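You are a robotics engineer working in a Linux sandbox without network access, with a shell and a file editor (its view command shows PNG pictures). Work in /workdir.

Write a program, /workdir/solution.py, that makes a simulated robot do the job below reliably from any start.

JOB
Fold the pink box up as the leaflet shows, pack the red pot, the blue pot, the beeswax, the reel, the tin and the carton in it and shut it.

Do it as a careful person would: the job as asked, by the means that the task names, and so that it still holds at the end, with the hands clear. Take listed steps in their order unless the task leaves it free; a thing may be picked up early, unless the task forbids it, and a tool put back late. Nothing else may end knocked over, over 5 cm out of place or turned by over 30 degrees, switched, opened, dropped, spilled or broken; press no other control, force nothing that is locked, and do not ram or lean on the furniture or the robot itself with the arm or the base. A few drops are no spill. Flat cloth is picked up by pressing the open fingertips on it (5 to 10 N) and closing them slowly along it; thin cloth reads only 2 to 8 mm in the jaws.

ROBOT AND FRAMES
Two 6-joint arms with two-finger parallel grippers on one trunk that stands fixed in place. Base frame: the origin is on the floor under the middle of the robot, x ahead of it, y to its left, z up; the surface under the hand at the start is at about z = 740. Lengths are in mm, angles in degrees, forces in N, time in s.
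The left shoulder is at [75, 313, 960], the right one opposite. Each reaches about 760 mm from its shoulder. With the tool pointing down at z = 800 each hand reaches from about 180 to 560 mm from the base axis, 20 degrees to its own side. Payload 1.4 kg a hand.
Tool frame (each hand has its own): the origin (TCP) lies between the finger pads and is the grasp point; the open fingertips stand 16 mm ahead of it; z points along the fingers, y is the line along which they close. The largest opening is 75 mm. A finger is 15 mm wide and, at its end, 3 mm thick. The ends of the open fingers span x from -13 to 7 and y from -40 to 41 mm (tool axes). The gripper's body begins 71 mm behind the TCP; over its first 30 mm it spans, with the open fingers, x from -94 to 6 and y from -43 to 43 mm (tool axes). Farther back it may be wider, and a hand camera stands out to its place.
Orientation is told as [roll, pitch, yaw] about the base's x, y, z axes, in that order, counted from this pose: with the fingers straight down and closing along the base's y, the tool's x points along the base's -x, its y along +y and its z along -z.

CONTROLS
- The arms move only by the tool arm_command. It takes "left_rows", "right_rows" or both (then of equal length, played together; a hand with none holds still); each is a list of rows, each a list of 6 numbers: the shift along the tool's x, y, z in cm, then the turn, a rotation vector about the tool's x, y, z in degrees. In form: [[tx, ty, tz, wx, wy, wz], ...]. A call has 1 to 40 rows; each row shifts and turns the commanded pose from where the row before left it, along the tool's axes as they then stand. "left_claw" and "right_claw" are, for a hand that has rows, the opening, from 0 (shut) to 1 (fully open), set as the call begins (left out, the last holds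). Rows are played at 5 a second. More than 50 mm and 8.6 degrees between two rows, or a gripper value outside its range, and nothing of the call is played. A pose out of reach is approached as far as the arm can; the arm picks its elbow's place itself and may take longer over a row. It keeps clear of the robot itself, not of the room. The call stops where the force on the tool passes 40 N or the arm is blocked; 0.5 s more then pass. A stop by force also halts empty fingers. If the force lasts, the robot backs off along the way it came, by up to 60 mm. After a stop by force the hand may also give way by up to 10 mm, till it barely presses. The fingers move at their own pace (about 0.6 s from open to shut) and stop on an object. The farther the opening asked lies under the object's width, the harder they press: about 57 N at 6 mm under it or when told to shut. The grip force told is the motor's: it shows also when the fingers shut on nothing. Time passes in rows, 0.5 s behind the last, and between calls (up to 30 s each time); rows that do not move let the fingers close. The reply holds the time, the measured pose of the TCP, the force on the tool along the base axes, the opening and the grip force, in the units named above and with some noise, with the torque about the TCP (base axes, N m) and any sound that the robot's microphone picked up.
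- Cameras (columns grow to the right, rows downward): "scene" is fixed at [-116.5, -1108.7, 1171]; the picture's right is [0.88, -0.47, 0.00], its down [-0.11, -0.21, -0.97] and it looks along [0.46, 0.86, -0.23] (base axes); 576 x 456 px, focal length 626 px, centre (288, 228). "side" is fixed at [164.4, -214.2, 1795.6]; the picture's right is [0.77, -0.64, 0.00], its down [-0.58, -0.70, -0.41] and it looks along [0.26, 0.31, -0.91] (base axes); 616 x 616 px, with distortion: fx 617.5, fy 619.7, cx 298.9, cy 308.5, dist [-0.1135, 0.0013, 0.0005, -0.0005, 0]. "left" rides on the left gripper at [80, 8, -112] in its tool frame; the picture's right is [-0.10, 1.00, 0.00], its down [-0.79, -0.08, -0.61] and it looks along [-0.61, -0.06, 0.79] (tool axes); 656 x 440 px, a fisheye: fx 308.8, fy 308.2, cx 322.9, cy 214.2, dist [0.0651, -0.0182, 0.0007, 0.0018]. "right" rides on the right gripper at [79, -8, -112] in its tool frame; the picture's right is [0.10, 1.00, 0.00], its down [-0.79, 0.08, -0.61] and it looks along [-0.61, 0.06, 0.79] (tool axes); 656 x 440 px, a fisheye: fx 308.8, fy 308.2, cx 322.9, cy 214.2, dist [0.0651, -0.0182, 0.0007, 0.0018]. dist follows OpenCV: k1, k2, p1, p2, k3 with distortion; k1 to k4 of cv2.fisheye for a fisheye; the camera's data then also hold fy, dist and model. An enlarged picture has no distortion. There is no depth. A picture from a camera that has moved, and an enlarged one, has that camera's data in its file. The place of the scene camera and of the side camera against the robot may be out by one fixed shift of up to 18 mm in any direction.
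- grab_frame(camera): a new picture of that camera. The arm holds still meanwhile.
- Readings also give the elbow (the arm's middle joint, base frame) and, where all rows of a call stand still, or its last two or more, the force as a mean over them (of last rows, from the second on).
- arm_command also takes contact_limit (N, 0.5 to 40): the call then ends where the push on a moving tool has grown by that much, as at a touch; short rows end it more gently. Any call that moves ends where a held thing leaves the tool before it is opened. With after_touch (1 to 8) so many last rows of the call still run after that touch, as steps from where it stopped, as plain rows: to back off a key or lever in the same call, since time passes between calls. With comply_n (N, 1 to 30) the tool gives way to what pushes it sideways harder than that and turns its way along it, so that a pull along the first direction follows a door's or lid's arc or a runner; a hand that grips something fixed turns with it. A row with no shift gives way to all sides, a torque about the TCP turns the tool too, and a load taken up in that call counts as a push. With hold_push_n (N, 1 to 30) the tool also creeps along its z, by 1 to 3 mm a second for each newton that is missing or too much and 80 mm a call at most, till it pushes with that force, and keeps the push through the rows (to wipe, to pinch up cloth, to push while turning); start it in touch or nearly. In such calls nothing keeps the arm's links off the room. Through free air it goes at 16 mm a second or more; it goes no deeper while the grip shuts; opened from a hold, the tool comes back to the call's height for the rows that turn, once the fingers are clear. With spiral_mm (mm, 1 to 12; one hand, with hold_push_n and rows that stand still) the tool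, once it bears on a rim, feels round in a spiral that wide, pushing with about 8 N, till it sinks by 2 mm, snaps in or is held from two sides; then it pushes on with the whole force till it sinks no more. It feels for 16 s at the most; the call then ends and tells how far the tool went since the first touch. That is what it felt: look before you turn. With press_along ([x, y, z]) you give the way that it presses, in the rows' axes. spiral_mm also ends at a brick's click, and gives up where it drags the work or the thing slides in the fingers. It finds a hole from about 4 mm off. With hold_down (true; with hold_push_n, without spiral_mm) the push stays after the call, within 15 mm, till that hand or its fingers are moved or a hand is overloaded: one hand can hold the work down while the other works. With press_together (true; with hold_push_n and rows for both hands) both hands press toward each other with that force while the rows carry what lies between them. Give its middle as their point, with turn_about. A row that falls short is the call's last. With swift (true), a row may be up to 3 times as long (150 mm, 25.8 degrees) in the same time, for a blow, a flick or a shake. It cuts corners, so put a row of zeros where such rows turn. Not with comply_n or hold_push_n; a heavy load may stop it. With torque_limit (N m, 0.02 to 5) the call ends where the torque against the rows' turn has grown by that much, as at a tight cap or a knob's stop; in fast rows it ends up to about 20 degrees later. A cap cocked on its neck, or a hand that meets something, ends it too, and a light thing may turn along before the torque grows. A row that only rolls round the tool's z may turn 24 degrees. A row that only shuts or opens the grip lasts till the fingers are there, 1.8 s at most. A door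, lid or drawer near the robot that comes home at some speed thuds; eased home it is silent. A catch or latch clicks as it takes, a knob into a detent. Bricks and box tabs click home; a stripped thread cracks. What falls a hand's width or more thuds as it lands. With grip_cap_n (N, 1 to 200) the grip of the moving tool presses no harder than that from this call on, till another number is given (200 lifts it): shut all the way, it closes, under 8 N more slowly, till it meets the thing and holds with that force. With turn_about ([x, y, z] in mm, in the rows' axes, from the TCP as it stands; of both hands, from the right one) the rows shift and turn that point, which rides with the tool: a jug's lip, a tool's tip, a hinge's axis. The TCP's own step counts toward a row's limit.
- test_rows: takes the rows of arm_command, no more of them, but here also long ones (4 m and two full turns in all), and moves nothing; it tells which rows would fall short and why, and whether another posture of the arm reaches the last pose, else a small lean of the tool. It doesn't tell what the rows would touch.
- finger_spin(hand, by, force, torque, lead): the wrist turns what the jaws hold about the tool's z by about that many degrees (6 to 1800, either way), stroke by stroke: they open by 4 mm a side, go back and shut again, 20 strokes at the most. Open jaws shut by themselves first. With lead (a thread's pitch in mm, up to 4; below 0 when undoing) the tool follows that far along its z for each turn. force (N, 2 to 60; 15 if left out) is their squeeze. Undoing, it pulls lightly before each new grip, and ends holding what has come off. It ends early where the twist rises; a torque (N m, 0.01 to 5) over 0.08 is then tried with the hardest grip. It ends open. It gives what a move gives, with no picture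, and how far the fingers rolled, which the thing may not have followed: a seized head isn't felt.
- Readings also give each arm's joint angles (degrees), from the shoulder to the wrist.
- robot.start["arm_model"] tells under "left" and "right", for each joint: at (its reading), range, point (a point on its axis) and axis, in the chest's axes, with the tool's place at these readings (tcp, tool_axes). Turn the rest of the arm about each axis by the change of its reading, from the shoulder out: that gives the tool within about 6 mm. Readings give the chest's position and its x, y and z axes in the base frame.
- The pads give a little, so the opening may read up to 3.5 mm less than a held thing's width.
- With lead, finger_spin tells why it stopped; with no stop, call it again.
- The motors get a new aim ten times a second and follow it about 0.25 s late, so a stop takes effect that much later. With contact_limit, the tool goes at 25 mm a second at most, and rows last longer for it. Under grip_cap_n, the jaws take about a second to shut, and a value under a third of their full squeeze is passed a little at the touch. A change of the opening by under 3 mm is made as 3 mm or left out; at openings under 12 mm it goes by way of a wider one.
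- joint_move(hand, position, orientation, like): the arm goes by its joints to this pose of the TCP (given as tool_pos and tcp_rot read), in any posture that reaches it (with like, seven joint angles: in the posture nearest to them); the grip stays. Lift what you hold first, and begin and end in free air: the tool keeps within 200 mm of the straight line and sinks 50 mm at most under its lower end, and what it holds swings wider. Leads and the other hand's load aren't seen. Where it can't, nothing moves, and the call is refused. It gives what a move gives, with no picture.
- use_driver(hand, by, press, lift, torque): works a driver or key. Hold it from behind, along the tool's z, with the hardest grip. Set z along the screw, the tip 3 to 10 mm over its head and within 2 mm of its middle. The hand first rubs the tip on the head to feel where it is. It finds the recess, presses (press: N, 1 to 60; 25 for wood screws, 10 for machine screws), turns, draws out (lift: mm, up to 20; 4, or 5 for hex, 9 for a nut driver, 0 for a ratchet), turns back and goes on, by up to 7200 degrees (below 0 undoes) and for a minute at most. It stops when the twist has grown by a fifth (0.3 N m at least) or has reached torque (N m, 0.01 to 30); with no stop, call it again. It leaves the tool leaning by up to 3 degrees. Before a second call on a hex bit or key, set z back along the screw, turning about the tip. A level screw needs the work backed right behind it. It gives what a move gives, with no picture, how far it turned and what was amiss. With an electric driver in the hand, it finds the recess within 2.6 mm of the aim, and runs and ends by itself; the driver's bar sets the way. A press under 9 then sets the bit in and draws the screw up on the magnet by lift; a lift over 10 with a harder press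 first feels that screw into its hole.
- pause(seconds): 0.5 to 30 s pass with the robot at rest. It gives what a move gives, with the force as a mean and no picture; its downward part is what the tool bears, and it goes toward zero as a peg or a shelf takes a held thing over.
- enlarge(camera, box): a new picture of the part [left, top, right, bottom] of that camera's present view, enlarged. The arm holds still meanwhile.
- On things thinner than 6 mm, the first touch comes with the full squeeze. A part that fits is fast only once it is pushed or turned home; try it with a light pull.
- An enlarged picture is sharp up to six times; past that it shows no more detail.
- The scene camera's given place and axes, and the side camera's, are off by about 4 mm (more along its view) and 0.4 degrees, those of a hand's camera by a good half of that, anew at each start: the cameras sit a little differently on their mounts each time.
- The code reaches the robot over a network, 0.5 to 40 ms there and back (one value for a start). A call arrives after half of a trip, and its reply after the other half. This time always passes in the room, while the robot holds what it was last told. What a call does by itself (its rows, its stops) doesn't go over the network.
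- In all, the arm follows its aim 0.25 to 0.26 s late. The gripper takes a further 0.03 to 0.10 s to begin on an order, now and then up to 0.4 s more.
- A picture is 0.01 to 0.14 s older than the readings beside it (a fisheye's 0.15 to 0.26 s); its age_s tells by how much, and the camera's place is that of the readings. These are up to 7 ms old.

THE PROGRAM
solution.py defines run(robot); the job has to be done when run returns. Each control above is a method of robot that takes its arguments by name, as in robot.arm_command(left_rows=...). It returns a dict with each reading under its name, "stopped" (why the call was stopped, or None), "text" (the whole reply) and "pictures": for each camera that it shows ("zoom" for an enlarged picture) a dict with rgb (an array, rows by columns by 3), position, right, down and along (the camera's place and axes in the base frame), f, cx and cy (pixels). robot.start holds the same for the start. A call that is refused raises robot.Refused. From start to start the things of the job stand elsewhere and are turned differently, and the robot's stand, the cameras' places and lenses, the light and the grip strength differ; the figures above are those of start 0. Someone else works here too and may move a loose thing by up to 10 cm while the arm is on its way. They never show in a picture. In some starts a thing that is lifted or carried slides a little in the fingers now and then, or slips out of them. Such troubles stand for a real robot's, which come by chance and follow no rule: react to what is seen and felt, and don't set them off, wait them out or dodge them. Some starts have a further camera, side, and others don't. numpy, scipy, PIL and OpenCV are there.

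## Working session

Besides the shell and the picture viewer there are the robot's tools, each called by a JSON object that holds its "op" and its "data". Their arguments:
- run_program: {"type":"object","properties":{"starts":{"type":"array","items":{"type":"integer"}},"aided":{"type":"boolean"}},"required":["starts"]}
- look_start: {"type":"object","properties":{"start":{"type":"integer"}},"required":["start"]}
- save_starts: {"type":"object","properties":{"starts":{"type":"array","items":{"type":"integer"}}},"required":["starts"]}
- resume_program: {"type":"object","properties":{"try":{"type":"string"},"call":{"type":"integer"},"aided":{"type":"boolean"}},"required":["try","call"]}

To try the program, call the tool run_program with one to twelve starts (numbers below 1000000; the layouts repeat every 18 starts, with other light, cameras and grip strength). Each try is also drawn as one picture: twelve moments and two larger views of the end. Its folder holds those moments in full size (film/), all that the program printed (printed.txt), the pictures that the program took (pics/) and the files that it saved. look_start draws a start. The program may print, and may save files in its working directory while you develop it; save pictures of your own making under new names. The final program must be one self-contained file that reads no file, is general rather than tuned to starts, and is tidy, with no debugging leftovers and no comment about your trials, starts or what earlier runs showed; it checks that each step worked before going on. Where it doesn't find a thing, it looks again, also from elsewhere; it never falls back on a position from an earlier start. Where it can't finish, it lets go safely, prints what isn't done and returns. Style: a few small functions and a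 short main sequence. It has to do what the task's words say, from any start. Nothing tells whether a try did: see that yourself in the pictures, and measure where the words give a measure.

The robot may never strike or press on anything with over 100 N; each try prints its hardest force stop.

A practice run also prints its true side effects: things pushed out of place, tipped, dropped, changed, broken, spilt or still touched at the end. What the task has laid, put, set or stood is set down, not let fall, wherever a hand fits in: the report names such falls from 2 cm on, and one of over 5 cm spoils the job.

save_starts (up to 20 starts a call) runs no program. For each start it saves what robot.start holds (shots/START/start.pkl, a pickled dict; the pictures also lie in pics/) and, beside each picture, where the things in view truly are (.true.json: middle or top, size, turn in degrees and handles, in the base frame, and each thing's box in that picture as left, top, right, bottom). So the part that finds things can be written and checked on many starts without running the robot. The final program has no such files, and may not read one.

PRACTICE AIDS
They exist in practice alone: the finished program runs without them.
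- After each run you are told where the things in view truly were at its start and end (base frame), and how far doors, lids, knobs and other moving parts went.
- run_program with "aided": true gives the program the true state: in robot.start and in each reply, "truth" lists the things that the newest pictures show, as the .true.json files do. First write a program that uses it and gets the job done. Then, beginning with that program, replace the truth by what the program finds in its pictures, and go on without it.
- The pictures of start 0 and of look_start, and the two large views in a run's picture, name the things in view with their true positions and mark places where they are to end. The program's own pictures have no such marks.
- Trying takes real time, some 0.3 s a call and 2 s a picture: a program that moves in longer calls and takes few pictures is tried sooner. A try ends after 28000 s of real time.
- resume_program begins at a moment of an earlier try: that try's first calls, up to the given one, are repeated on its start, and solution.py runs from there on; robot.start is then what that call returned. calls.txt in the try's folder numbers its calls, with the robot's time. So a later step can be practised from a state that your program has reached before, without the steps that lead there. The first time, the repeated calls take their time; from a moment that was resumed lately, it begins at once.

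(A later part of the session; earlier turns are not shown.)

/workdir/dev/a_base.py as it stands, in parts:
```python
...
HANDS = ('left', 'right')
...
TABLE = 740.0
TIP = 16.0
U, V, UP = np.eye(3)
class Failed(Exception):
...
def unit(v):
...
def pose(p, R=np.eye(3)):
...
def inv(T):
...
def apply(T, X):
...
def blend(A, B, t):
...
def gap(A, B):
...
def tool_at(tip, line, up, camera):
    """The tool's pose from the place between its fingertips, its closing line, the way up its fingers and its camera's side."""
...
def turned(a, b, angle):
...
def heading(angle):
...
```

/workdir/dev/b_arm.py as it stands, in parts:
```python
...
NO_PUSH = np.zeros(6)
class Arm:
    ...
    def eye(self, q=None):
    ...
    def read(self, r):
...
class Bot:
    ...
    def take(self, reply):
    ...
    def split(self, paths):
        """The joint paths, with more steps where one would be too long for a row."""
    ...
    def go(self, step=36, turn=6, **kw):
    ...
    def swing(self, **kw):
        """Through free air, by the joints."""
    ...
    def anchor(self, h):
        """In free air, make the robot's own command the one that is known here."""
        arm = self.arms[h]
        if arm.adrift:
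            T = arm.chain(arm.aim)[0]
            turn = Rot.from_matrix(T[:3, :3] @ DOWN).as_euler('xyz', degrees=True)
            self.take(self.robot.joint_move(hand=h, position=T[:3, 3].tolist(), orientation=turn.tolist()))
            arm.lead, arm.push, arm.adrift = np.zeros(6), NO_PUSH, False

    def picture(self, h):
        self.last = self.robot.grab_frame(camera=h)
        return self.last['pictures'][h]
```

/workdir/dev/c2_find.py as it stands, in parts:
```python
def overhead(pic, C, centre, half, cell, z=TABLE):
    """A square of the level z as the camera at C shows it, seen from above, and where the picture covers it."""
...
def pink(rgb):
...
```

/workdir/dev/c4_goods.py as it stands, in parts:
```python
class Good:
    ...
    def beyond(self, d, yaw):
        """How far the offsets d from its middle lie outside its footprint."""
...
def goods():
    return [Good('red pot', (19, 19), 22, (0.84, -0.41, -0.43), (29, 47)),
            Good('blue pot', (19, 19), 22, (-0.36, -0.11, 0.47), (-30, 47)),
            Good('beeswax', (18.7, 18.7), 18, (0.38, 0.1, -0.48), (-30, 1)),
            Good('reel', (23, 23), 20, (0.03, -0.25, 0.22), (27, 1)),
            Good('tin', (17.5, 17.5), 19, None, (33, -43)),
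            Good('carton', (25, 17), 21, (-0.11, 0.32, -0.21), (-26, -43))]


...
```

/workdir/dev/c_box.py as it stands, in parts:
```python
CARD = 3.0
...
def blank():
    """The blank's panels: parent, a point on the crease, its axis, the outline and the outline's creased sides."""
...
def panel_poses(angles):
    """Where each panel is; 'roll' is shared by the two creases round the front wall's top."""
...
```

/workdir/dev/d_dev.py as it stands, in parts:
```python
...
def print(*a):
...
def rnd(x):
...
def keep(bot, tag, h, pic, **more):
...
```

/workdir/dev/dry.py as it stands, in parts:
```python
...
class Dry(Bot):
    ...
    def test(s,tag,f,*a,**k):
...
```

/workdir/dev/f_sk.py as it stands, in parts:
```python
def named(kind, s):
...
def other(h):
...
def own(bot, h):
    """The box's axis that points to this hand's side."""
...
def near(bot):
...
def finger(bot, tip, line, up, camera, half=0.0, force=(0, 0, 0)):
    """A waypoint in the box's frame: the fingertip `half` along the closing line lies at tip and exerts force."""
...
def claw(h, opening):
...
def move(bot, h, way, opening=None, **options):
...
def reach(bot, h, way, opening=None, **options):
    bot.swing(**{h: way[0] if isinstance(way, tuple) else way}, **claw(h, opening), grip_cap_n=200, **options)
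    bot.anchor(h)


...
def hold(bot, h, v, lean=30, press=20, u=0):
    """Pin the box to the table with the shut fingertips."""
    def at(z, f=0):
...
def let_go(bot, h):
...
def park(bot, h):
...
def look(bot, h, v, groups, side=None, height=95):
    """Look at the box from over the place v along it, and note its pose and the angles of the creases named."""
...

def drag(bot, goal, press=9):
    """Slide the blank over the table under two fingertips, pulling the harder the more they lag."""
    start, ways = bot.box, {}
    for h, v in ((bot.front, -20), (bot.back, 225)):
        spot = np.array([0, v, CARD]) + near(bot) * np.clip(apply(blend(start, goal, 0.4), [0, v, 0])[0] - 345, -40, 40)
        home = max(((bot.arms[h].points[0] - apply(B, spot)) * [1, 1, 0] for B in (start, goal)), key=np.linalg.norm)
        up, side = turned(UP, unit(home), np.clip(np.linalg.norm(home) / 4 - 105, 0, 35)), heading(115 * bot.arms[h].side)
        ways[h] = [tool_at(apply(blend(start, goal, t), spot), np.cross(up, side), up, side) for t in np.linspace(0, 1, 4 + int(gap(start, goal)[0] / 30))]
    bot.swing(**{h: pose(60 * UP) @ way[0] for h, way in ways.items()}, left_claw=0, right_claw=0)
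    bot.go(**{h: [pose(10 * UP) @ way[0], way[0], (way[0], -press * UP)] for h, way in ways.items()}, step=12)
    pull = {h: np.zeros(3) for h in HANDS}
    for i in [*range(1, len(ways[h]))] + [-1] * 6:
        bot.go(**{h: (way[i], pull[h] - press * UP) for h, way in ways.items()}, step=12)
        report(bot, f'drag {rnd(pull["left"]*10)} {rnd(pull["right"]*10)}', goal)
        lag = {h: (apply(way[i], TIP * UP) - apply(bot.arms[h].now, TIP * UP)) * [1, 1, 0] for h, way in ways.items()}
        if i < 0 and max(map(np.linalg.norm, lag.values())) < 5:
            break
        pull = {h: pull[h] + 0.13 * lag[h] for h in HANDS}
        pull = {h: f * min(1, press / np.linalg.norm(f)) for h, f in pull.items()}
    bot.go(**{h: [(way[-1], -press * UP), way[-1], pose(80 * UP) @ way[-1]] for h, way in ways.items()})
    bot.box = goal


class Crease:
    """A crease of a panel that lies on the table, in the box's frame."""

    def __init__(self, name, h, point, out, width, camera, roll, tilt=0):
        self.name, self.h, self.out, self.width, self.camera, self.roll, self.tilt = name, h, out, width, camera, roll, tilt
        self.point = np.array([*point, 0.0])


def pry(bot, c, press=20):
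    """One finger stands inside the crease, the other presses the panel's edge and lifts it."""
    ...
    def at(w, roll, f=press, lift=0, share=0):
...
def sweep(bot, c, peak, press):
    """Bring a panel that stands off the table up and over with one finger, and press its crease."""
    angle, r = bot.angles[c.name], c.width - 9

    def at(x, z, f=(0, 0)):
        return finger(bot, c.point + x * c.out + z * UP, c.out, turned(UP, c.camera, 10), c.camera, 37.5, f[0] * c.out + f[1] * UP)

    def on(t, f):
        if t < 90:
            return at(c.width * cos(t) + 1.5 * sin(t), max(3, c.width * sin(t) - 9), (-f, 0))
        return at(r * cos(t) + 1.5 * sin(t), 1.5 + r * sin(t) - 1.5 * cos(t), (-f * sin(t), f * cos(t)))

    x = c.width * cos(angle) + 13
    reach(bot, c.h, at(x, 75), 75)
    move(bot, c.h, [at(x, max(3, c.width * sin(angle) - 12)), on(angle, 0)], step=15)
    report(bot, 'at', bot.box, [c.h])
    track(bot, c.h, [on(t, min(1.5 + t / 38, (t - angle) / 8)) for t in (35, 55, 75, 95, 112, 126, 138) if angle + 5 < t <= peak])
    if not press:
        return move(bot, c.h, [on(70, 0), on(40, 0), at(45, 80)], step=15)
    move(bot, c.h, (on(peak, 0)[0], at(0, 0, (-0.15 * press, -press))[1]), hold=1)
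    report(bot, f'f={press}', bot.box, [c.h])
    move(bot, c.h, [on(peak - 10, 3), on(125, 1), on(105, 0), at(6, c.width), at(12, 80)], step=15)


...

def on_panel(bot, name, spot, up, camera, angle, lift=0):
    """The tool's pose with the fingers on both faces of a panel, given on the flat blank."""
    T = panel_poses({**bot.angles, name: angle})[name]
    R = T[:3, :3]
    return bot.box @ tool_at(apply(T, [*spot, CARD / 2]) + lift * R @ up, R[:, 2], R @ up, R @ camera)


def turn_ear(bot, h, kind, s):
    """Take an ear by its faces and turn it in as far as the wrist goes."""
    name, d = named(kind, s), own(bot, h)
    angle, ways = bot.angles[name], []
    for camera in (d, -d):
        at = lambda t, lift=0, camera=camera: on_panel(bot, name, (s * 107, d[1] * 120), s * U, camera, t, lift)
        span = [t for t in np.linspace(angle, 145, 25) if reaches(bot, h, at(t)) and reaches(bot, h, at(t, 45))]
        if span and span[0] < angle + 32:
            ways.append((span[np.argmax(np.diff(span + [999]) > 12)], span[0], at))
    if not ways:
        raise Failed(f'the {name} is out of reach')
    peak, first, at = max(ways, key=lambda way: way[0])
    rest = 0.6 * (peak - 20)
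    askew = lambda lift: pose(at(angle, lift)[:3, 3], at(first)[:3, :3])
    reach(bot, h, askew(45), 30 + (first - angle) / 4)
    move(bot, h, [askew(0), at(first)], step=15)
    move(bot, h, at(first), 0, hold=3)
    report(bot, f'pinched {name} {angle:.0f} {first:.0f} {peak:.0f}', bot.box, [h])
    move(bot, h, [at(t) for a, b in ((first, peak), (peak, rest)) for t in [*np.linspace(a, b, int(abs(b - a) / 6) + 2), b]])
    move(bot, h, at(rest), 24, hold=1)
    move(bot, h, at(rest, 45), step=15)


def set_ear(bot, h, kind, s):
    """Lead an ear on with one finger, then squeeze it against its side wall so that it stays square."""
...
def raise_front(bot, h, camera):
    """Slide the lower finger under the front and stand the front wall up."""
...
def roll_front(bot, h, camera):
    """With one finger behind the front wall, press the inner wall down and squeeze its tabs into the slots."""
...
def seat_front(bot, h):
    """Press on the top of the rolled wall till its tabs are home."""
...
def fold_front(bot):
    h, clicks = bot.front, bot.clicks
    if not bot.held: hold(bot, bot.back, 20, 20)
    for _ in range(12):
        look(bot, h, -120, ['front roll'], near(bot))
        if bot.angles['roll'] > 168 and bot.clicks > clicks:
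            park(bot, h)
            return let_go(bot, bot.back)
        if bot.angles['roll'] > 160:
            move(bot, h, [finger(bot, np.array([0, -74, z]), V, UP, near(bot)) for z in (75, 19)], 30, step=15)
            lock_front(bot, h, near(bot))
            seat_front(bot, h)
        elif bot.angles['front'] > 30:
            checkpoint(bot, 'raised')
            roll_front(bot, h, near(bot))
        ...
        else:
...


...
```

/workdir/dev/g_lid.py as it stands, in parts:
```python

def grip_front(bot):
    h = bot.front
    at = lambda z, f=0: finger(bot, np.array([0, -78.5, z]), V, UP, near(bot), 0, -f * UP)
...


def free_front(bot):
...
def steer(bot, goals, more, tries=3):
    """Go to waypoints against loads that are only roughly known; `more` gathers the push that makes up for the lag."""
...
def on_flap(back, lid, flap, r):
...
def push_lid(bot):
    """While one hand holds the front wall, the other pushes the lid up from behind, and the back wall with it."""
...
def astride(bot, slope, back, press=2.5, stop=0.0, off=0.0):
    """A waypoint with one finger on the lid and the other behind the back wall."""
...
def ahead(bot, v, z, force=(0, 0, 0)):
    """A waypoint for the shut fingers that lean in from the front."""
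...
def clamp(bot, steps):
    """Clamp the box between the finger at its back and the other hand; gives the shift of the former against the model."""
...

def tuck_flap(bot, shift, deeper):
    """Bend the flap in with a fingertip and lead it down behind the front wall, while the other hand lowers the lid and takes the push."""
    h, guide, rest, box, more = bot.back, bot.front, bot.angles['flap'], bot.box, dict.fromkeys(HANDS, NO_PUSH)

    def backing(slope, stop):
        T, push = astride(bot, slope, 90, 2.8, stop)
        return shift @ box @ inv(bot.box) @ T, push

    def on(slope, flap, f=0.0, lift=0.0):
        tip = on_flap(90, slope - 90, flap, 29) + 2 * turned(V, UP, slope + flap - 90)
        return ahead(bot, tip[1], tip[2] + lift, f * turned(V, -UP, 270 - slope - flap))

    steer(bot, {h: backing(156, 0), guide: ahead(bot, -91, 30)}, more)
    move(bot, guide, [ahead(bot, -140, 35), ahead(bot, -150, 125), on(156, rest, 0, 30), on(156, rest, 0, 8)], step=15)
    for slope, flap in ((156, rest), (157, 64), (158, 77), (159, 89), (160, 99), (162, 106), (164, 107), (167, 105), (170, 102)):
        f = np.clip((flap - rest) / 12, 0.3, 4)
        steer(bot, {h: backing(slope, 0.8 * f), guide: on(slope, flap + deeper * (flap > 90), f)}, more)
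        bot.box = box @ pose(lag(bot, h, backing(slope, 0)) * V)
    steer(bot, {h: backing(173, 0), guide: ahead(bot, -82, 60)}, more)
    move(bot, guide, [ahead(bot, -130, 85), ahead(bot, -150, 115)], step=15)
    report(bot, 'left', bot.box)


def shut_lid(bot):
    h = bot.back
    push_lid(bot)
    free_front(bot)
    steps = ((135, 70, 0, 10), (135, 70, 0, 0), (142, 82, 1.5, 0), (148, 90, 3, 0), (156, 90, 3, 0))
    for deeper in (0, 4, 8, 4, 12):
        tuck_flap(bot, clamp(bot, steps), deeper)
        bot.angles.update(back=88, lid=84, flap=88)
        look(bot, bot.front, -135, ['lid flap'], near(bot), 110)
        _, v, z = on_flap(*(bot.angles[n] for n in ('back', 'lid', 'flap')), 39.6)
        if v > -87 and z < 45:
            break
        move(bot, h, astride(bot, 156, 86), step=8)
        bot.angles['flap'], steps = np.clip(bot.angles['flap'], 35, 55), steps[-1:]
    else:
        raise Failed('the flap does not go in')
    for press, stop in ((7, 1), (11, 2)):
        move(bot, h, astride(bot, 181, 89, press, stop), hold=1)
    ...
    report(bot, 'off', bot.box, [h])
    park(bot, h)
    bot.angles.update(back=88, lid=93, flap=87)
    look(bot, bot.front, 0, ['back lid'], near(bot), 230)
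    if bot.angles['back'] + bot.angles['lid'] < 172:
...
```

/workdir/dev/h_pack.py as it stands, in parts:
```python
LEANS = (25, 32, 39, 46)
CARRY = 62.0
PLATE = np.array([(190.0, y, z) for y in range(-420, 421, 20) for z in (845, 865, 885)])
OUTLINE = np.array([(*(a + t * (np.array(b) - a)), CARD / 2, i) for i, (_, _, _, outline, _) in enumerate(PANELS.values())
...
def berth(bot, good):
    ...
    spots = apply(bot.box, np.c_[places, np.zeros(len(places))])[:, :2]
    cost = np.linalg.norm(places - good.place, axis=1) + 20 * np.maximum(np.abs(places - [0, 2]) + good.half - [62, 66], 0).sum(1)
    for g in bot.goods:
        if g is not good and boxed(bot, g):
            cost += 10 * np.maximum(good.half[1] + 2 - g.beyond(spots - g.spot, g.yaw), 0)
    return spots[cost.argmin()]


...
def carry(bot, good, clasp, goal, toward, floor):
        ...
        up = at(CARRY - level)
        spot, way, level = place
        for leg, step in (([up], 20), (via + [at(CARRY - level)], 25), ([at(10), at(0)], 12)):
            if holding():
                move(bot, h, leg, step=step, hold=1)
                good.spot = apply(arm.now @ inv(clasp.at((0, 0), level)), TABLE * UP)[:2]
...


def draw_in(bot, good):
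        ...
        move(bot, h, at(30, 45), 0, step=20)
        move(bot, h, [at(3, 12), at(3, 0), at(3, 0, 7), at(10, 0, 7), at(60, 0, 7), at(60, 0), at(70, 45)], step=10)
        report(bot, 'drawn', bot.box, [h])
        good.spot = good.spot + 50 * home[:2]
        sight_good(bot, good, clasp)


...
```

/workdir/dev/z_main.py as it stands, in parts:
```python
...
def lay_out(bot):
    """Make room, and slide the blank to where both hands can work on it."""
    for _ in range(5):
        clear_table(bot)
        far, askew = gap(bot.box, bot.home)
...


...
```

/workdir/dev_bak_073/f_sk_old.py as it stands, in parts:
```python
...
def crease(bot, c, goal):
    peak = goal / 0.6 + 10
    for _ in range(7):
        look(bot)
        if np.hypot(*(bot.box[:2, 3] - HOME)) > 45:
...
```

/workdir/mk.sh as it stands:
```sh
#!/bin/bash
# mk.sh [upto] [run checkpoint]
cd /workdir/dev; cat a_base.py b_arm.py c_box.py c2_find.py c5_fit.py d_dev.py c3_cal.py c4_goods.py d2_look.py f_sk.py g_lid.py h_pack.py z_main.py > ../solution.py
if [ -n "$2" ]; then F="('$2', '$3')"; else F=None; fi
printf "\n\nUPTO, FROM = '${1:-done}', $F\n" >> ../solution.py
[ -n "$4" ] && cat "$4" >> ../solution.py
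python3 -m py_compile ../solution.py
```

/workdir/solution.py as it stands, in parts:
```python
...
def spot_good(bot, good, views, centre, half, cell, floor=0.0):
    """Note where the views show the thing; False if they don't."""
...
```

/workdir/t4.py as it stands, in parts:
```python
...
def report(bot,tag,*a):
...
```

```bash
cd /workdir; cp -r dev dev_bak_079; python3 - <<'E'
import re
def sub(f,a,b):
    s=open(f).read(); assert s.count(a)==1,(f,a,s.count(a)); open(f,'w').write(s.replace(a,b))
F='dev/f_sk.py'
sub(F,"""    bot.swing(**{h: way[0] if isinstance(way, tuple) else way}, **claw(h, opening), grip_cap_n=200, **options)
    bot.anchor(h)
""","""    for _ in range(2):
        there = bot.swing(**{h: way[0] if isinstance(way, tuple) else way}, **claw(h, opening), grip_cap_n=200, **options)
        bot.anchor(h)
        if there:
            return
""")
sub('dev/b_arm.py',"""            self.take(self.robot.joint_move(hand=h, position=T[:3, 3].tolist(), orientation=turn.tolist()))
""","""            try:
                self.take(self.robot.joint_move(hand=h, position=T[:3, 3].tolist(), orientation=turn.tolist()))
            except self.robot.Refused:
                return
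""")
s=open(F).read()
a=s.index("def drag("); b=s.index("class Crease")
s=s[:a]+'''def drag(bot, goal):
    """Slide the blank over the table under two fingertips, which go further than it has to because they creep on it."""
    start, ways, far = bot.box, {}, {}
    end = pose(blend(start, goal, 1.2)[:3, 3], blend(start, goal, 1.35)[:3, :3])
    for h, v in ((bot.front, -20), (bot.back, 225)):
        spot = np.array([0, v, CARD]) + near(bot) * np.clip(apply(blend(start, goal, 0.4), [0, v, 0])[0] - 345, -40, 40)
        home = max(((bot.arms[h].points[0] - apply(B, spot)) * [1, 1, 0] for B in (start, end)), key=np.linalg.norm)
        up, side = turned(UP, unit(home), np.clip(np.linalg.norm(home) / 4 - 105, 0, 35)), heading(115 * bot.arms[h].side)
        ways[h] = [tool_at(apply(blend(start, end, t), spot), np.cross(up, side), up, side) for t in np.linspace(0, 1, 4 + int(gap(start, end)[0] / 30))]
        far[h] = gap(ways[h][0], ways[h][-1])[0]
    press = {h: (4 + 6 * far[h] / max(far.values())) * UP for h in HANDS}
    bot.swing(**{h: pose(60 * UP) @ way[0] for h, way in ways.items()}, left_claw=0, right_claw=0)
    bot.go(**{h: [pose(10 * UP) @ way[0], way[0], (way[0], -press[h])] for h, way in ways.items()}, step=12)
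    pull = {h: 0.25 * press[h][2] * unit(way[1][:3, 3] - way[0][:3, 3]) for h, way in ways.items()}
    for i in [*range(1, len(ways[h]))] + [-1] * 6:
        bot.go(**{h: (way[i], pull[h] - press[h]) for h, way in ways.items()}, step=12)
        report(bot, f'drag {rnd(pull["left"]*10)} {rnd(pull["right"]*10)}', goal)
        lag = {h: (apply(way[i], TIP * UP) - apply(bot.arms[h].now, TIP * UP)) * [1, 1, 0] for h, way in ways.items()}
        if i < 0 and max(map(np.linalg.norm, lag.values())) < 4:
            break
        pull = {h: pull[h] + 0.13 * lag[h] for h in HANDS}
        pull = {h: f * min(1, press[h][2] / np.linalg.norm(f)) for h, f in pull.items()}
    bot.go(**{h: [(way[-1], -press[h]), way[-1], pose(80 * UP) @ way[-1]] for h, way in ways.items()})
    bot.box = goal


'''+s[b:]
open(F,'w').write(s)
sub(F,"""        return finger(bot, c.point + x * c.out + z * UP, c.out, turned(UP, c.camera, 10), c.camera, 37.5, f[0] * c.out + f[1] * UP)
""","""        tilt = np.interp(x / c.width, (0.55, 0.85), (0, 4 + 2 * c.out @ near(bot)))
        line, up = turned(c.out, -UP, tilt), turned(turned(UP, c.out, tilt), c.camera, 10)
        return finger(bot, c.point + x * c.out + z * UP, line, up, c.camera, 37.5, f[0] * c.out + f[1] * UP)
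""")
sub(F,"on(angle, 0)], step=15)","on(angle, 0), on(angle, 1)], step=15)")
sub(F,"T = panel_poses({**bot.angles, name: angle})[name]","T = panel_poses({'side+': 92, 'side-': 92, name: angle})[name]")
sub(F,"def on_panel(bot, name, spot, up, camera, angle, lift=0):\n    \"\"\"The tool's pose with the fingers on both faces of a panel, given on the flat blank.\"\"\"","def on_ear(bot, name, spot, up, camera, angle, lift=0):\n    \"\"\"The tool's pose with the fingers on both faces of an ear, given on the flat blank.\"\"\"")
sub(F,"camera=camera: on_panel(","camera=camera: on_ear(")
sub(F,"""    if not bot.held: hold(bot, bot.back, 20, 20)
    for _ in range(12):
        look(bot, h, -120, ['front roll'], near(bot))
        if bot.angles['roll'] > 168 and bot.clicks > clicks:
            park(bot, h)
            return let_go(bot, bot.back)
        if bot.angles['roll'] > 160:
""","""    if not bot.held: hold(bot, bot.back, 36, 20)
    for _ in range(12):
        look(bot, h, -120, ['front roll'], near(bot))
        if bot.angles['front'] > 80 and bot.clicks > clicks + 1:
            bot.angles['roll'] = 180.0
            park(bot, h)
            return let_go(bot, bot.back)
        if bot.angles['roll'] > 160 or bot.angles['front'] > 80 and bot.clicks > clicks:
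""")
G='dev/g_lid.py'
sub(G,"""    grip_front(bot)
    if back""","""    park(bot, h)
    grip_front(bot)
    if back""")
s=open(G).read()
a=s.index("def tuck_flap("); b=s.index("    for press, stop in ((7, 1)")
s=s[:a]+'''def tuck_flap(bot, shift, deeper):
    """Bend the flap in with a fingertip and lead it down behind the front wall, while the other hand lowers the lid and takes the push."""
    h, guide, rest, box, more = bot.back, bot.front, bot.angles['flap'], bot.box, dict.fromkeys(HANDS, NO_PUSH)

    def backing(slope, press=2.6, stop=0.0):
        T, push = astride(bot, slope, 90, press, stop)
        return shift @ box @ inv(bot.box) @ T, push

    def on(slope, flap, f=0.0, lift=0.0):
        tip = on_flap(90, slope - 90, flap, 29) + 2 * turned(V, UP, slope + flap - 90)
        return ahead(bot, tip[1], tip[2] + lift, f * turned(V, -UP, 270 - slope - flap))

    steer(bot, {h: backing(154), guide: ahead(bot, -91, 30)}, more)
    move(bot, guide, [ahead(bot, -140, 35), ahead(bot, -155, 130), on(154, rest, 0, 30), on(154, rest, 0, 8)], step=15)
    for slope, flap, press in ((154, rest, 2.3), (155, 64, 1.3), (155, 77, 1), (155, 89, 1.2), (156, 99, 1.7), (159, 103, 2.2), (163, 106, 2.6), (167, 105, 2.8), (170, 102, 2.8)):
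        f = np.clip((flap - rest) / 12, 0.3, 4)
        steer(bot, {h: backing(slope, press, 0.9 * f), guide: on(slope, flap + deeper * (flap > 90), f)}, more)
        bot.box = box @ pose(lag(bot, h, backing(slope)) * V)
    steer(bot, {h: backing(173), guide: ahead(bot, -82, 60)}, more)
    move(bot, guide, [ahead(bot, -130, 85), ahead(bot, -150, 115)], step=15)
    report(bot, 'left', bot.box)


def flap_juts(bot):
    """How far the flap shows beyond the line of the front wall's foot, which is taken from the wall's bare end."""
    h = bot.front
    reach(bot, h, finger(bot, np.array([0, -112, 110]), V, turned(UP, near(bot), 8), near(bot)), 75, hold=2)
    pic = bot.picture(h)
    keep(bot, 'flap', h, pic)
    X, rgb = overhead(pic, pose(TABLE * UP) @ inv(bot.box) @ bot.arms[h].eye(), (0, -85), 95, 0.5)
    u, card = X[:, 0, 0] * near(bot)[0], cv2.morphologyEx(np.uint8(pink(rgb)), cv2.MORPH_OPEN, np.ones((3, 3)))[:, 90:]
    edge, end = card.argmax(1) * 0.5, u[card[:, :130].any(1)].max()
    middle = np.abs(u - end + 80) < 35
    line = np.polyval(np.polyfit(u[middle], edge[middle], 1), u)
    return np.median((edge - line)[np.abs(u - end + 9) < 5])


def shut_lid(bot):
    h = bot.back
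    push_lid(bot)
    free_front(bot)
    steps = ((135, 70, 0, 10), (135, 70, 0, 0), (142, 82, 1.5, 0), (148, 90, 3, 0), (154, 90, 3, 0))
    for deeper in (0, 4, 8, 4, 12):
        tuck_flap(bot, clamp(bot, steps), deeper)
        juts = flap_juts(bot)
        print('   juts', keep.n, juts)
        if juts < 3.5:
            break
        move(bot, h, astride(bot, 154, 86), step=8)
        bot.angles['flap'], steps = 50.0, steps[-1:]
    else:
        raise Failed('the flap does not go in')
'''+s[b:]
open(G,'w').write(s)
C='dev/c4_goods.py'
for a,b in (("(29, 47)","(32, 52)"),("(-30, 47)","(-30, 52)"),("(-30, 1)","(-32, 11)"),("(27, 1)","(24, 9)"),("(33, -43)","(37, -32)"),("(-26, -43)","(-24, -28)")): sub(C,a,b)
H='dev/h_pack.py'
sub(H,"CARRY = 62.0\n","CARRY, SLIDE = 62.0, 12.0\n")
sub(H,"np.abs(places - [0, 2]) + good.half - [62, 66]","np.abs(places - [0, 7]) + good.half - [62, 65]")
sub(H,"good.half[1] + 2 - g.beyond(spots - g.spot, g.yaw), 0)","good.half[1] + 5 - g.beyond(spots - SLIDE * bot.box[:2, 1] - g.spot, g.yaw), 0)")
sub(H,"""        spot, way, level = place
        for leg, step in (([up], 20), (via + [at(CARRY - level)], 25), ([at(10), at(0)], 12)):
""","""        spot, way, level = place
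        short = pose(-SLIDE * bot.box[:3, 1] * bool(level))
        for leg, step in (([up], 20), (via + [short @ at(CARRY - level)], 25), ([short @ at(12), short @ at(3), at(0)], 8)):
""")
sub(H,"[at(3, 12), at(3, 0), at(3, 0, 7), at(10, 0, 7), at(60, 0, 7), at(60, 0), at(70, 45)]","[at(-4, 12), at(-4, 0), at(-4, 0, 5), at(6, 0, 5), at(32, 0, 5), at(32, 0), at(45, 45)]")
sub(H,"good.spot + 50 * home[:2]","good.spot + 28 * home[:2]")
sub('dev/z_main.py',"""    for _ in range(5):
        clear_table""","""    for _ in range(7):
        clear_table""")
E
./mk.sh done; cat /tmp/t7.py; cat /tmp/x2.py; cat /tmp/t4.py
```

```text
exec(open('/workdir/dev/dry.py').read())
for box in ((385,-40,0),(398,-30,5),(372,-50,-5),(385,40,180)):
    b=Dry(16 if box[2]==180 else 0,box); b.angles.update({k:90 for k in ('side+','side-','fear+','fear-','bear+','bear-','front','wing+','wing-')},roll=180,flap=50,back=34,lid=8)
    b.test('push',push_lid); b.test('free',free_front); b.test('tuck',lambda b:[tuck_flap(b,clamp(b,((135,70,0,10),(156,90,3,0))),0),reach(b,b.front,finger(b,np.array([0,-135,110])+6*near(b),V,turned(UP,near(b),8),near(b)))]); park(b,b.back)
    b.test('look',lambda b:reach(b,b.front,finger(b,np.array([0,0,230])+54*near(b),np.cross(UP,near(b)),turned(UP,near(b),8),near(b)))); print()
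print(apply(inv(b.box)@astride(b,156,82)[0],[[0,37.5,16],[0,-37.5,16],[0,0,-50]]),astride(b,156,82)[1])
_steer=steer
_report=report
def report(bot,tag,B,hands=HANDS):
    bot.watch=('back','lid','flap')
    _report(bot,tag,B,hands)
    if SPY and (tag.startswith('  steer') or tag in ('in','left','off')):
        keep(bot,'spy',bot.front,snap(bot,bot.box,'scene',110,(0,-20,60))['pictures']['zoom'])
SPY=0
exec(open('/workdir/dev/dry.py').read())
import time
def sight_good(bot,good,clasp):
    park(bot,other(clasp.h))
    T=[T for T in (clasp.at(good.spot,90,35),clasp.at(good.spot,55,35),clasp.at(good.spot,40,110)) if reaches(bot,clasp.h,T,3.5)]
    reach(bot,clasp.h,T[0],75); return True
def carry(bot,good,clasp,goal,toward,floor):
    at, to = lambda *z: clasp.at(good.spot, *z), lambda z,b=0: clasp.at(goal, z, b, toward)
    move(bot,clasp.h,[at(10,45),at(0,0),at(CARRY,0),to(CARRY),to(0),to(CARRY),to(CARRY,35)],clasp.width)
    if not floor: print(f'{good.name[:4]}:{clasp.h[0]}{clasp.lean}{rnd(goal)}',end=' ')
    good.spot=goal; good.yaw+=toward-clasp.toward; return True
def report(bot,tag,*a):
    if tag=='drawn': print('DRAWN',end=' ')
SV=pickle.load(open('/tmp/startviews.pkl','rb'))
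for n in map(int,sys.argv[1:]):
    t0=time.time(); b=Dry(n); T=things(n); print(n,end=': ')
    s=np.arange(-460,461,12.); b.spots=np.dstack(np.meshgrid(450+s,s,indexing='ij')).reshape(-1,2)
    foot=T['teal peg bar']['centre'][0]+250 if 'teal peg bar' in T else 686
    b.room=np.minimum(np.minimum(foot-b.spots[:,0],b.spots[:,0]-410),np.minimum(b.spots[:,1]+420,420-b.spots[:,1]))
    way=np.sign(b.box[0,0]); b.home=flat_pose(385, -40 * way, 90 - 90 * way)
    print(f'foot {foot:.0f} home {b.home[0,3]:.0f}',end=' ')
    b.test('cal',lambda b:[stand(b,s,np.clip(0.6 * apply(b.box, [0, 70, 0])[1] - 15, -130, 130)) for s in SIGHTS]+[stand(b,s) for s in SURVEYS])
    b.test('clear',clear_table); b.test('drag',drag,b.home)
    b.angles.update({k:90 for k in ('side+','side-','fear+','fear-','bear+','bear-','front','wing+','wing-')},roll=180,flap=50)
    b.test('gather',gather); b.angles.update(back=47,lid=8)
    b.test('pack',lambda b:[pack(b,g) for g in b.goods]); print(f'{time.time()-t0:.0f}s')
```

```bash
cd /workdir; cat > /tmp/q.py <<'E'
exec(open('/workdir/dev/dry.py').read())
for box in ((385,-40,0),(398,-30,5),(372,-50,-5),(385,40,180),(372,30,175)):
    b=Dry(16 if box[2]>90 else 0,box); nb=near(b)[0]
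    def front(b,v):
        h=b.front; park(b,h); hold(b,b.back,v,20); look(b,h,-120,[],near(b)); pry(b,Crease('roll',h,(0,-129.5),-V,53.2,near(b),36),16)
        raise_front(b,h,near(b)); b.angles.update(front=35,roll=15); look(b,h,-120,[],near(b)); roll_front(b,h,near(b)); seat_front(b,h);look(b,h,-110,[],near(b)); park(b,h); let_go(b,b.back)
    b.test('front20',front,20); b.test('front36',front,36); print()
    def sw(b):
        hold(b,b.back,62,u=15*nb)
        for s in (1,-1):
            c=Crease(named('side',s),b.front,(76.5*s,-45),s*U,48,-V,42,22*(s==nb)); b.angles[c.name]=14; sweep(b,c,160,22); b.angles[c.name]=86
        let_go(b,b.back); park(b,b.front); h=b.back; hold(b,b.front,142)
        for s in (1,-1):
            c=Crease(named('wing', s), h, (72.2 * s, 235), s * U, 40, V, 44, 12 * (s == nb)); b.angles[c.name]=14; sweep(b,c,163,12)
        c=Crease('flap', h, (0, 283), V, 39.6, near(b), 38); b.angles['flap']=14; sweep(b,c,95,0); park(b,h); let_go(b,b.front)
    b.test('sweeps',sw)
    def ears(b,h,kind):
        d=own(b,h)[1]; park(b,h); hold(b,other(h),-d*112)
        for s in (1,-1):
            b.angles[named(kind,s)]=-16 if s!=nb else -39; turn_ear(b,h,kind,s); b.angles[named(kind,s)]=72; set_ear(b,h,kind,s); b.angles[named(kind,s)]=88
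        park(b,h); let_go(b,other(h))
    report=lambda bot,tag,*a: tag.startswith('pinched') and print(tag[8:],end=' ')
    b.test('fears',ears,b.front,'fear'); b.test('bears',ears,b.back,'bear'); print()
    b.angles.update({k:90 for k in ('side+','side-','fear+','fear-','bear+','bear-','front','wing+','wing-')},roll=180,flap=50,back=34,lid=8)
    b.test('push',push_lid); free_front(b); b.test('tuck',lambda b:tuck_flap(b,clamp(b,((135,70,0,10),(154,90,3,0))),0))
    b.test('juts',lambda b:reach(b, b.front, finger(b, np.array([0, -112, 110]), V, turned(UP, near(b), 8), near(b)), 75)); print('\n')
E
python3 /tmp/q.py
```

```text
front20 margin=13 plate=87 hands=7 off=86 rows=371 table=-4 | front36 margin=24 plate=86 hands=13 off=86 rows=364 table=-4 | 
sweeps margin=24 plate=48 hands=19 off=87 rows=428 table=2 | fear+ -16 -16 145 fear- -39 -39 53 fears margin=11 plate=36 hands=81 off=80 rows=256 table=2 | bear+ -16 -16 145 bear- -39 -39 61 bears margin=13 plate=36 hands=82 off=64 rows=253 table=2 | 
push margin=25 plate=48 hands=90 off=15 rows=61 table=27 | tuck margin=36 plate=109 hands=80 off=19 rows=64 table=30 | juts margin=40 plate=117 hands=69 off=0 rows=8 table=86 | 

front20 margin=13 plate=91 hands=7 off=86 rows=371 table=-4 | front36 margin=24 plate=89 hands=13 off=86 rows=363 table=-4 | 
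sweeps margin=15 plate=52 hands=19 off=87 rows=428 table=2 | fear+ -16 -16 145 fear- -39 -39 45 fears margin=12 plate=65 hands=81 off=81 rows=257 table=2 | bear+ -16 -16 145 bear- -39 -39 68 bears margin=10 plate=34 hands=82 off=68 rows=254 table=2 | 
push margin=23 plate=34 hands=90 off=17 rows=63 table=27 | tuck margin=28 plate=105 hands=80 off=19 rows=64 table=30 | juts margin=33 plate=135 hands=69 off=0 rows=8 table=86 | 

front20 margin=13 plate=69 hands=7 off=86 rows=371 table=-4 | front36 margin=24 plate=69 hands=13 off=86 rows=362 table=-4 | 
sweeps margin=24 plate=31 hands=19 off=87 rows=429 table=2 | fear+ -16 -16 145 fear- -39 -39 61 fears margin=10 plate=11 hands=81 off=79 rows=259 table=2 | bear+ -16 -16 145 bear- -39 -39 61 bears margin=9 plate=39 hands=82 off=60 rows=255 table=2 | 
push margin=25 plate=61 hands=90 off=14 rows=60 table=27 | tuck margin=38 plate=76 hands=80 off=19 rows=64 table=30 | juts margin=42 plate=92 hands=70 off=0 rows=8 table=86 | 

front20 margin=10 plate=87 hands=7 off=86 rows=372 table=-4 | front36 margin=24 plate=86 hands=13 off=86 rows=364 table=-4 | 
sweeps margin=24 plate=48 hands=19 off=87 rows=429 table=2 | fear+ -39 -39 53 fear- -16 -16 145 fears margin=11 plate=36 hands=81 off=80 rows=244 table=2 | bear+ -39 -39 61 bear- -16 -16 145 bears margin=13 plate=36 hands=82 off=64 rows=244 table=2 | 
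push margin=25 plate=48 hands=90 off=15 rows=61 table=27 | tuck margin=36 plate=109 hands=80 off=19 rows=64 table=30 | juts margin=40 plate=117 hands=69 off=0 rows=8 table=86 | 

front20 margin=10 plate=65 hands=7 off=86 rows=372 table=-4 | front36 margin=24 plate=63 hands=13 off=86 rows=363 table=-4 | 
sweeps margin=23 plate=26 hands=19 off=87 rows=428 table=2 | fear+ -39 -39 53 fear- -16 -16 145 fears margin=7 plate=39 hands=81 off=77 rows=244 table=2 | bear+ -39 -39 68 bear- -16 -16 145 bears margin=13 plate=11 hands=82 off=63 rows=246 table=2 | 
push margin=17 plate=11 hands=90 off=15 rows=62 table=27 | tuck margin=32 plate=79 hands=80 off=19 rows=64 table=30 | juts margin=36 plate=113 hands=69 off=0 rows=8 table=86 | 
```

```bash
cd /workdir; nproc; for g in "0 1 2 3 4" "5 6 7 8" "9 10 11 12 13" "14 15 16 17"; do (python3 /tmp/t4.py $g > /tmp/o_${g// /_}.txt 2>&1 &) ; done; sleep 200; cat /tmp/o_*.txt | sed -E 's/ rows=[0-9]+//g; s/ off=[0-9]+//g; s/ table=-?[0-9]+//g' | cut -c1-420
```

```text
2
0: foot 686 home 385 cal margin=5 plate=52 hands=52 | red :l25(566,128) tin:r25(518,-220) clear margin=22 plate=99 hands=102 | drag margin=26 plate=97 hands=39 | red :l25(386,-172) blue:l25(506,-76) reel:l32(554,-16) cart:r32(458,-268) gather margin=17 plate=99 hands=70 | Traceback (most recent call last):
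  File "/tmp/t4.py", line 26, in <module>
    b.test('pack',lambda b:[pack(b,g) for g in b.goods]); print(f'{time.time()-t0:.0f}s')
    ~~~~~~^^^^^^^^^^^^^^^^^^^^^^^^^^^^^^^^^^^^^^^^^^^^^^
  File "<string>", line 46, in test
  File "/tmp/t4.py", line 26, in <lambda>
    b.test('pack',lambda b:[pack(b,g) for g in b.goods]); print(f'{time.time()-t0:.0f}s')
                            ~~~~^^^^^
  File "<string>", line 1659, in pack
  File "<string>", line 835, in spot_good
TypeError: cannot unpack non-iterable NoneType object
14: foot 686 home 385 cal margin=5 plate=52 hands=52 | red :r25(566,-172) blue:r25(566,-88) bees:r25(578,-244) reel:r25(518,-340) cart:r25(590,-316) clear margin=24 plate=99 hands=102 | drag margin=26 plate=22 hands=43 | tin:l25(386,-172) gather margin=24 plate=99 hands=81 | Traceback (most recent call last):
  File "/tmp/t4.py", line 26, in <module>
    b.test('pack',lambda b:[pack(b,g) for g in b.goods]); print(f'{time.time()-t0:.0f}s')
    ~~~~~~^^^^^^^^^^^^^^^^^^^^^^^^^^^^^^^^^^^^^^^^^^^^^^
  File "<string>", line 46, in test
  File "/tmp/t4.py", line 26, in <lambda>
    b.test('pack',lambda b:[pack(b,g) for g in b.goods]); print(f'{time.time()-t0:.0f}s')
                            ~~~~^^^^^
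  File "<string>", line 1659, in pack
  File "<string>", line 835, in spot_good
TypeError: cannot unpack non-iterable NoneType object
5: foot 636 home 385 cal margin=5 plate=52 hands=52 | bees:r25(518,-220) cart:r25(518,-304) clear margin=24 plate=99 hands=102 | drag margin=25 plate=88 hands=39 | red :l25(386,-172) blue:l32(506,-136) reel:l25(506,-52) gather margin=17 plate=99 hands=83 | Traceback (most recent call last):
  File "/tmp/t4.py", line 26, in <module>
    b.test('pack',lambda b:[pack(b,g) for g in b.goods]); print(f'{time.time()-t0:.0f}s')
    ~~~~~~^^^^^^^^^^^^^^^^^^^^^^^^^^^^^^^^^^^^^^^^^^^^^^
  File "<string>", line 46, in test
  File "/tmp/t4.py", line 26, in <lambda>
    b.test('pack',lambda b:[pack(b,g) for g in b.goods]); print(f'{time.time()-t0:.0f}s')
                            ~~~~^^^^^
  File "<string>", line 1659, in pack
  File "<string>", line 835, in spot_good
TypeError: cannot unpack non-iterable NoneType object
9: foot 586 home 385 cal margin=5 plate=52 hands=52 | red :l25(518,284) clear margin=24 plate=99 hands=103 | drag margin=26 plate=70 hands=45 | red :l25(386,-172) blue:l25(506,-76) reel:r25(458,-184) gather margin=17 plate=99 hands=99 | Traceback (most recent call last):
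  File "/tmp/t4.py", line 26, in <module>
    b.test('pack',lambda b:[pack(b,g) for g in b.goods]); print(f'{time.time()-t0:.0f}s')
    ~~~~~~^^^^^^^^^^^^^^^^^^^^^^^^^^^^^^^^^^^^^^^^^^^^^^
  File "<string>", line 46, in test
  File "/tmp/t4.py", line 26, in <lambda>
    b.test('pack',lambda b:[pack(b,g) for g in b.goods]); print(f'{time.time()-t0:.0f}s')
                            ~~~~^^^^^
  File "<string>", line 1659, in pack
  File "<string>", line 835, in spot_good
TypeError: cannot unpack non-iterable NoneType object
```

```bash
cd /workdir; python3 - <<'E'
s=open('/tmp/t4.py').read()
s=s.replace("SV=pickle","def spot_good(*a): return True\nSV=pickle")
open('/tmp/t4.py','w').write(s); open('/workdir/t4.py','w').write(s)
E
rm /tmp/o_*.txt; (python3 /tmp/t4.py 1 2 3 4 6 7 8 > /tmp/o_a.txt 2>&1 &); python3 /tmp/t4.py 10 11 12 13 15 16 17 > /tmp/o_b.txt 2>&1; sleep 20; cat /tmp/o_*.txt | sed -E 's/ rows=[0-9]+//g; s/ off=[0-9]+//g; s/ table=-?[0-9]+//g; s/margin=/m/g; s/ plate=/ p/g; s/ hands=/ h/g; s/foot [0-9]+ home 385//' | cut -c1-330
```

```text
1:  cal m5 p52 h52 | tin:r25(518,-220) clear m24 p99 h102 | drag m25 p72 h39 | red :l32(386,-172) blue:r39(458,-268) reel:l25(506,-76) cart:r25(530,-148) gather m16 p79 h83 | pack m33 p47 h297 | 7s
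2:  cal m5 p52 h52 | clear m99 p999 h999 | drag m25 p63 h38 | red :l46(386,-184) blue:r32(458,-172) DRAWN DRAWN reel:r39(458,-256) gather m14 p94 h80 | pack m7 p45 h301 | 7s
3:  cal m4 p52 h52 | clear m99 p999 h999 | drag m25 p68 h47 | red :l25(386,-172) blue:l39(458,-184) reel:l25(506,-76) tin:l25(554,-16) cart:r39(470,-256) gather m16 p99 h90 | pack m33 p47 h301 | 6s
4:  cal m5 p52 h52 | clear m99 p999 h999 | drag m26 p83 h35 | red :l25(386,-172) reel:l32(470,-172) cart:r39(458,-244) gather m12 p99 h82 | pack m37 p47 h297 | 11s
6:  cal m4 p52 h52 | clear m99 p999 h999 | drag m26 p78 h38 | blue:r46(386,-172) reel:l32(470,-172) gather m12 p22 h84 | pack m24 p47 h203 | 7s
7:  cal m5 p52 h52 | clear m99 p999 h999 | drag m26 p94 h37 | red :l25(386,-172) blue:l32(470,-172) reel:l25(506,-76) cart:r32(458,-244) gather m12 p99 h70 | pack m28 p47 h297 | 6s
8:  cal m5 p52 h53 | blue:r25(518,-268) bees:r25(566,-184) reel:r25(566,-64) clear m24 p97 h102 | drag m26 p46 h81 | red :l25(386,-172) tin:l25(506,-16) gather m24 p99 h114 | pack m24 p47 h301 | 6s
10:  cal m5 p52 h52 | red :l25(566,20) clear m24 p99 h102 | drag m25 p44 h51 | red :l25(386,-172) blue:r32(458,-184) reel:l39(518,-136) tin:r32(470,-256) gather m24 p99 h94 | pack m42 p47 h297 | 8s
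11:  cal m5 p52 h52 | red :l25(566,-4) blue:r25(518,-220) bees:r25(518,-304) tin:r25(590,-196) cart:r25(458,-376) clear m23 p24 h103 | drag m26 p73 h40 | red :r25(386,-172) gather m24 p64 h73 | pack m42 p47 h301 | 6s
12:  cal m5 p52 h52 | red :l25(590,44) blue:r25(518,-220) bees:r25(566,-160) reel:r25(590,-232) tin:r25(566,-76) clear m24 p94 h103 | drag m26 p41 h53 | red :l25(386,-172) gather m24 p99 h100 | pack m21 p47 h164 | 6s
13:  cal m5 p52 h52 | clear m99 p999 h999 | drag m25 p89 h38 | red :l32(386,-172) blue:r46(458,-184) reel:l25(506,-76) cart:r46(470,-256) DRAWN tin:r46(530,-172) gather m17 p77 h69 | pack m28 p47 h297 | 7s
15:  cal m5 p52 h52 | clear m99 p999 h999 | drag m26 p78 h43 | red :r32(386,-172) blue:l25(506,-76) bees:r32(458,-184) reel:l46(530,-172) cart:l32(554,-16) gather m15 p45 h88 | pack m24 p47 h295 | 8s
16:  cal m5 p52 h53 | red :l25(518,224) clear m24 p99 h102 | drag m25 p25 h85 | blue:r32(386,176) bees:r39(506,152) tin:l39(458,272) gather m24 p65 h102 | pack m30 p46 h301 | 6s
17:  cal m5 p52 h53 | red :r25(566,-172) blue:r25(566,-88) bees:r25(626,-220) reel:r25(566,-4) clear m24 p95 h102 | drag m24 p53 h46 | reel:r25(386,-172) gather m24 p64 h87 | pack m13 p47 h301 | 5s
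```

```bash
cd /workdir; ./mk.sh done; cat > sm.py <<'E'
import sys,re,glob
# sm.py run : one line per start
for d in sorted(glob.glob(f'/workdir/runs/{sys.argv[1]}_*'),key=lambda d:int(d.split('start')[1])):
    L=open(d+'/log.txt').read().splitlines(); out=[]; n=0; st=0
    for l in L:
        if l.startswith('   look') or l.startswith('calibrated'): n+=1
        if 'stop:' in l and 'left the tool' not in l: st+=1
        if l.startswith('CHECKPOINT'):
            w=l.split()
            if w[1] not in ('raised','wings','cleared'): out.append(f'{w[1]}:{w[2]}/{n}'+('!'*st)); n=st=0
        if 'juts' in l: out.append('j%.1f'%float(l.split()[-1]))
        if l.startswith('FAILED'): out.append(l)
    last=[l for l in L if l.startswith('   look')][-1:]
    print(d.split('/')[-1],' '.join(out),'|',last[0][8:] if last else '')
E
```

```text
(no output)
```

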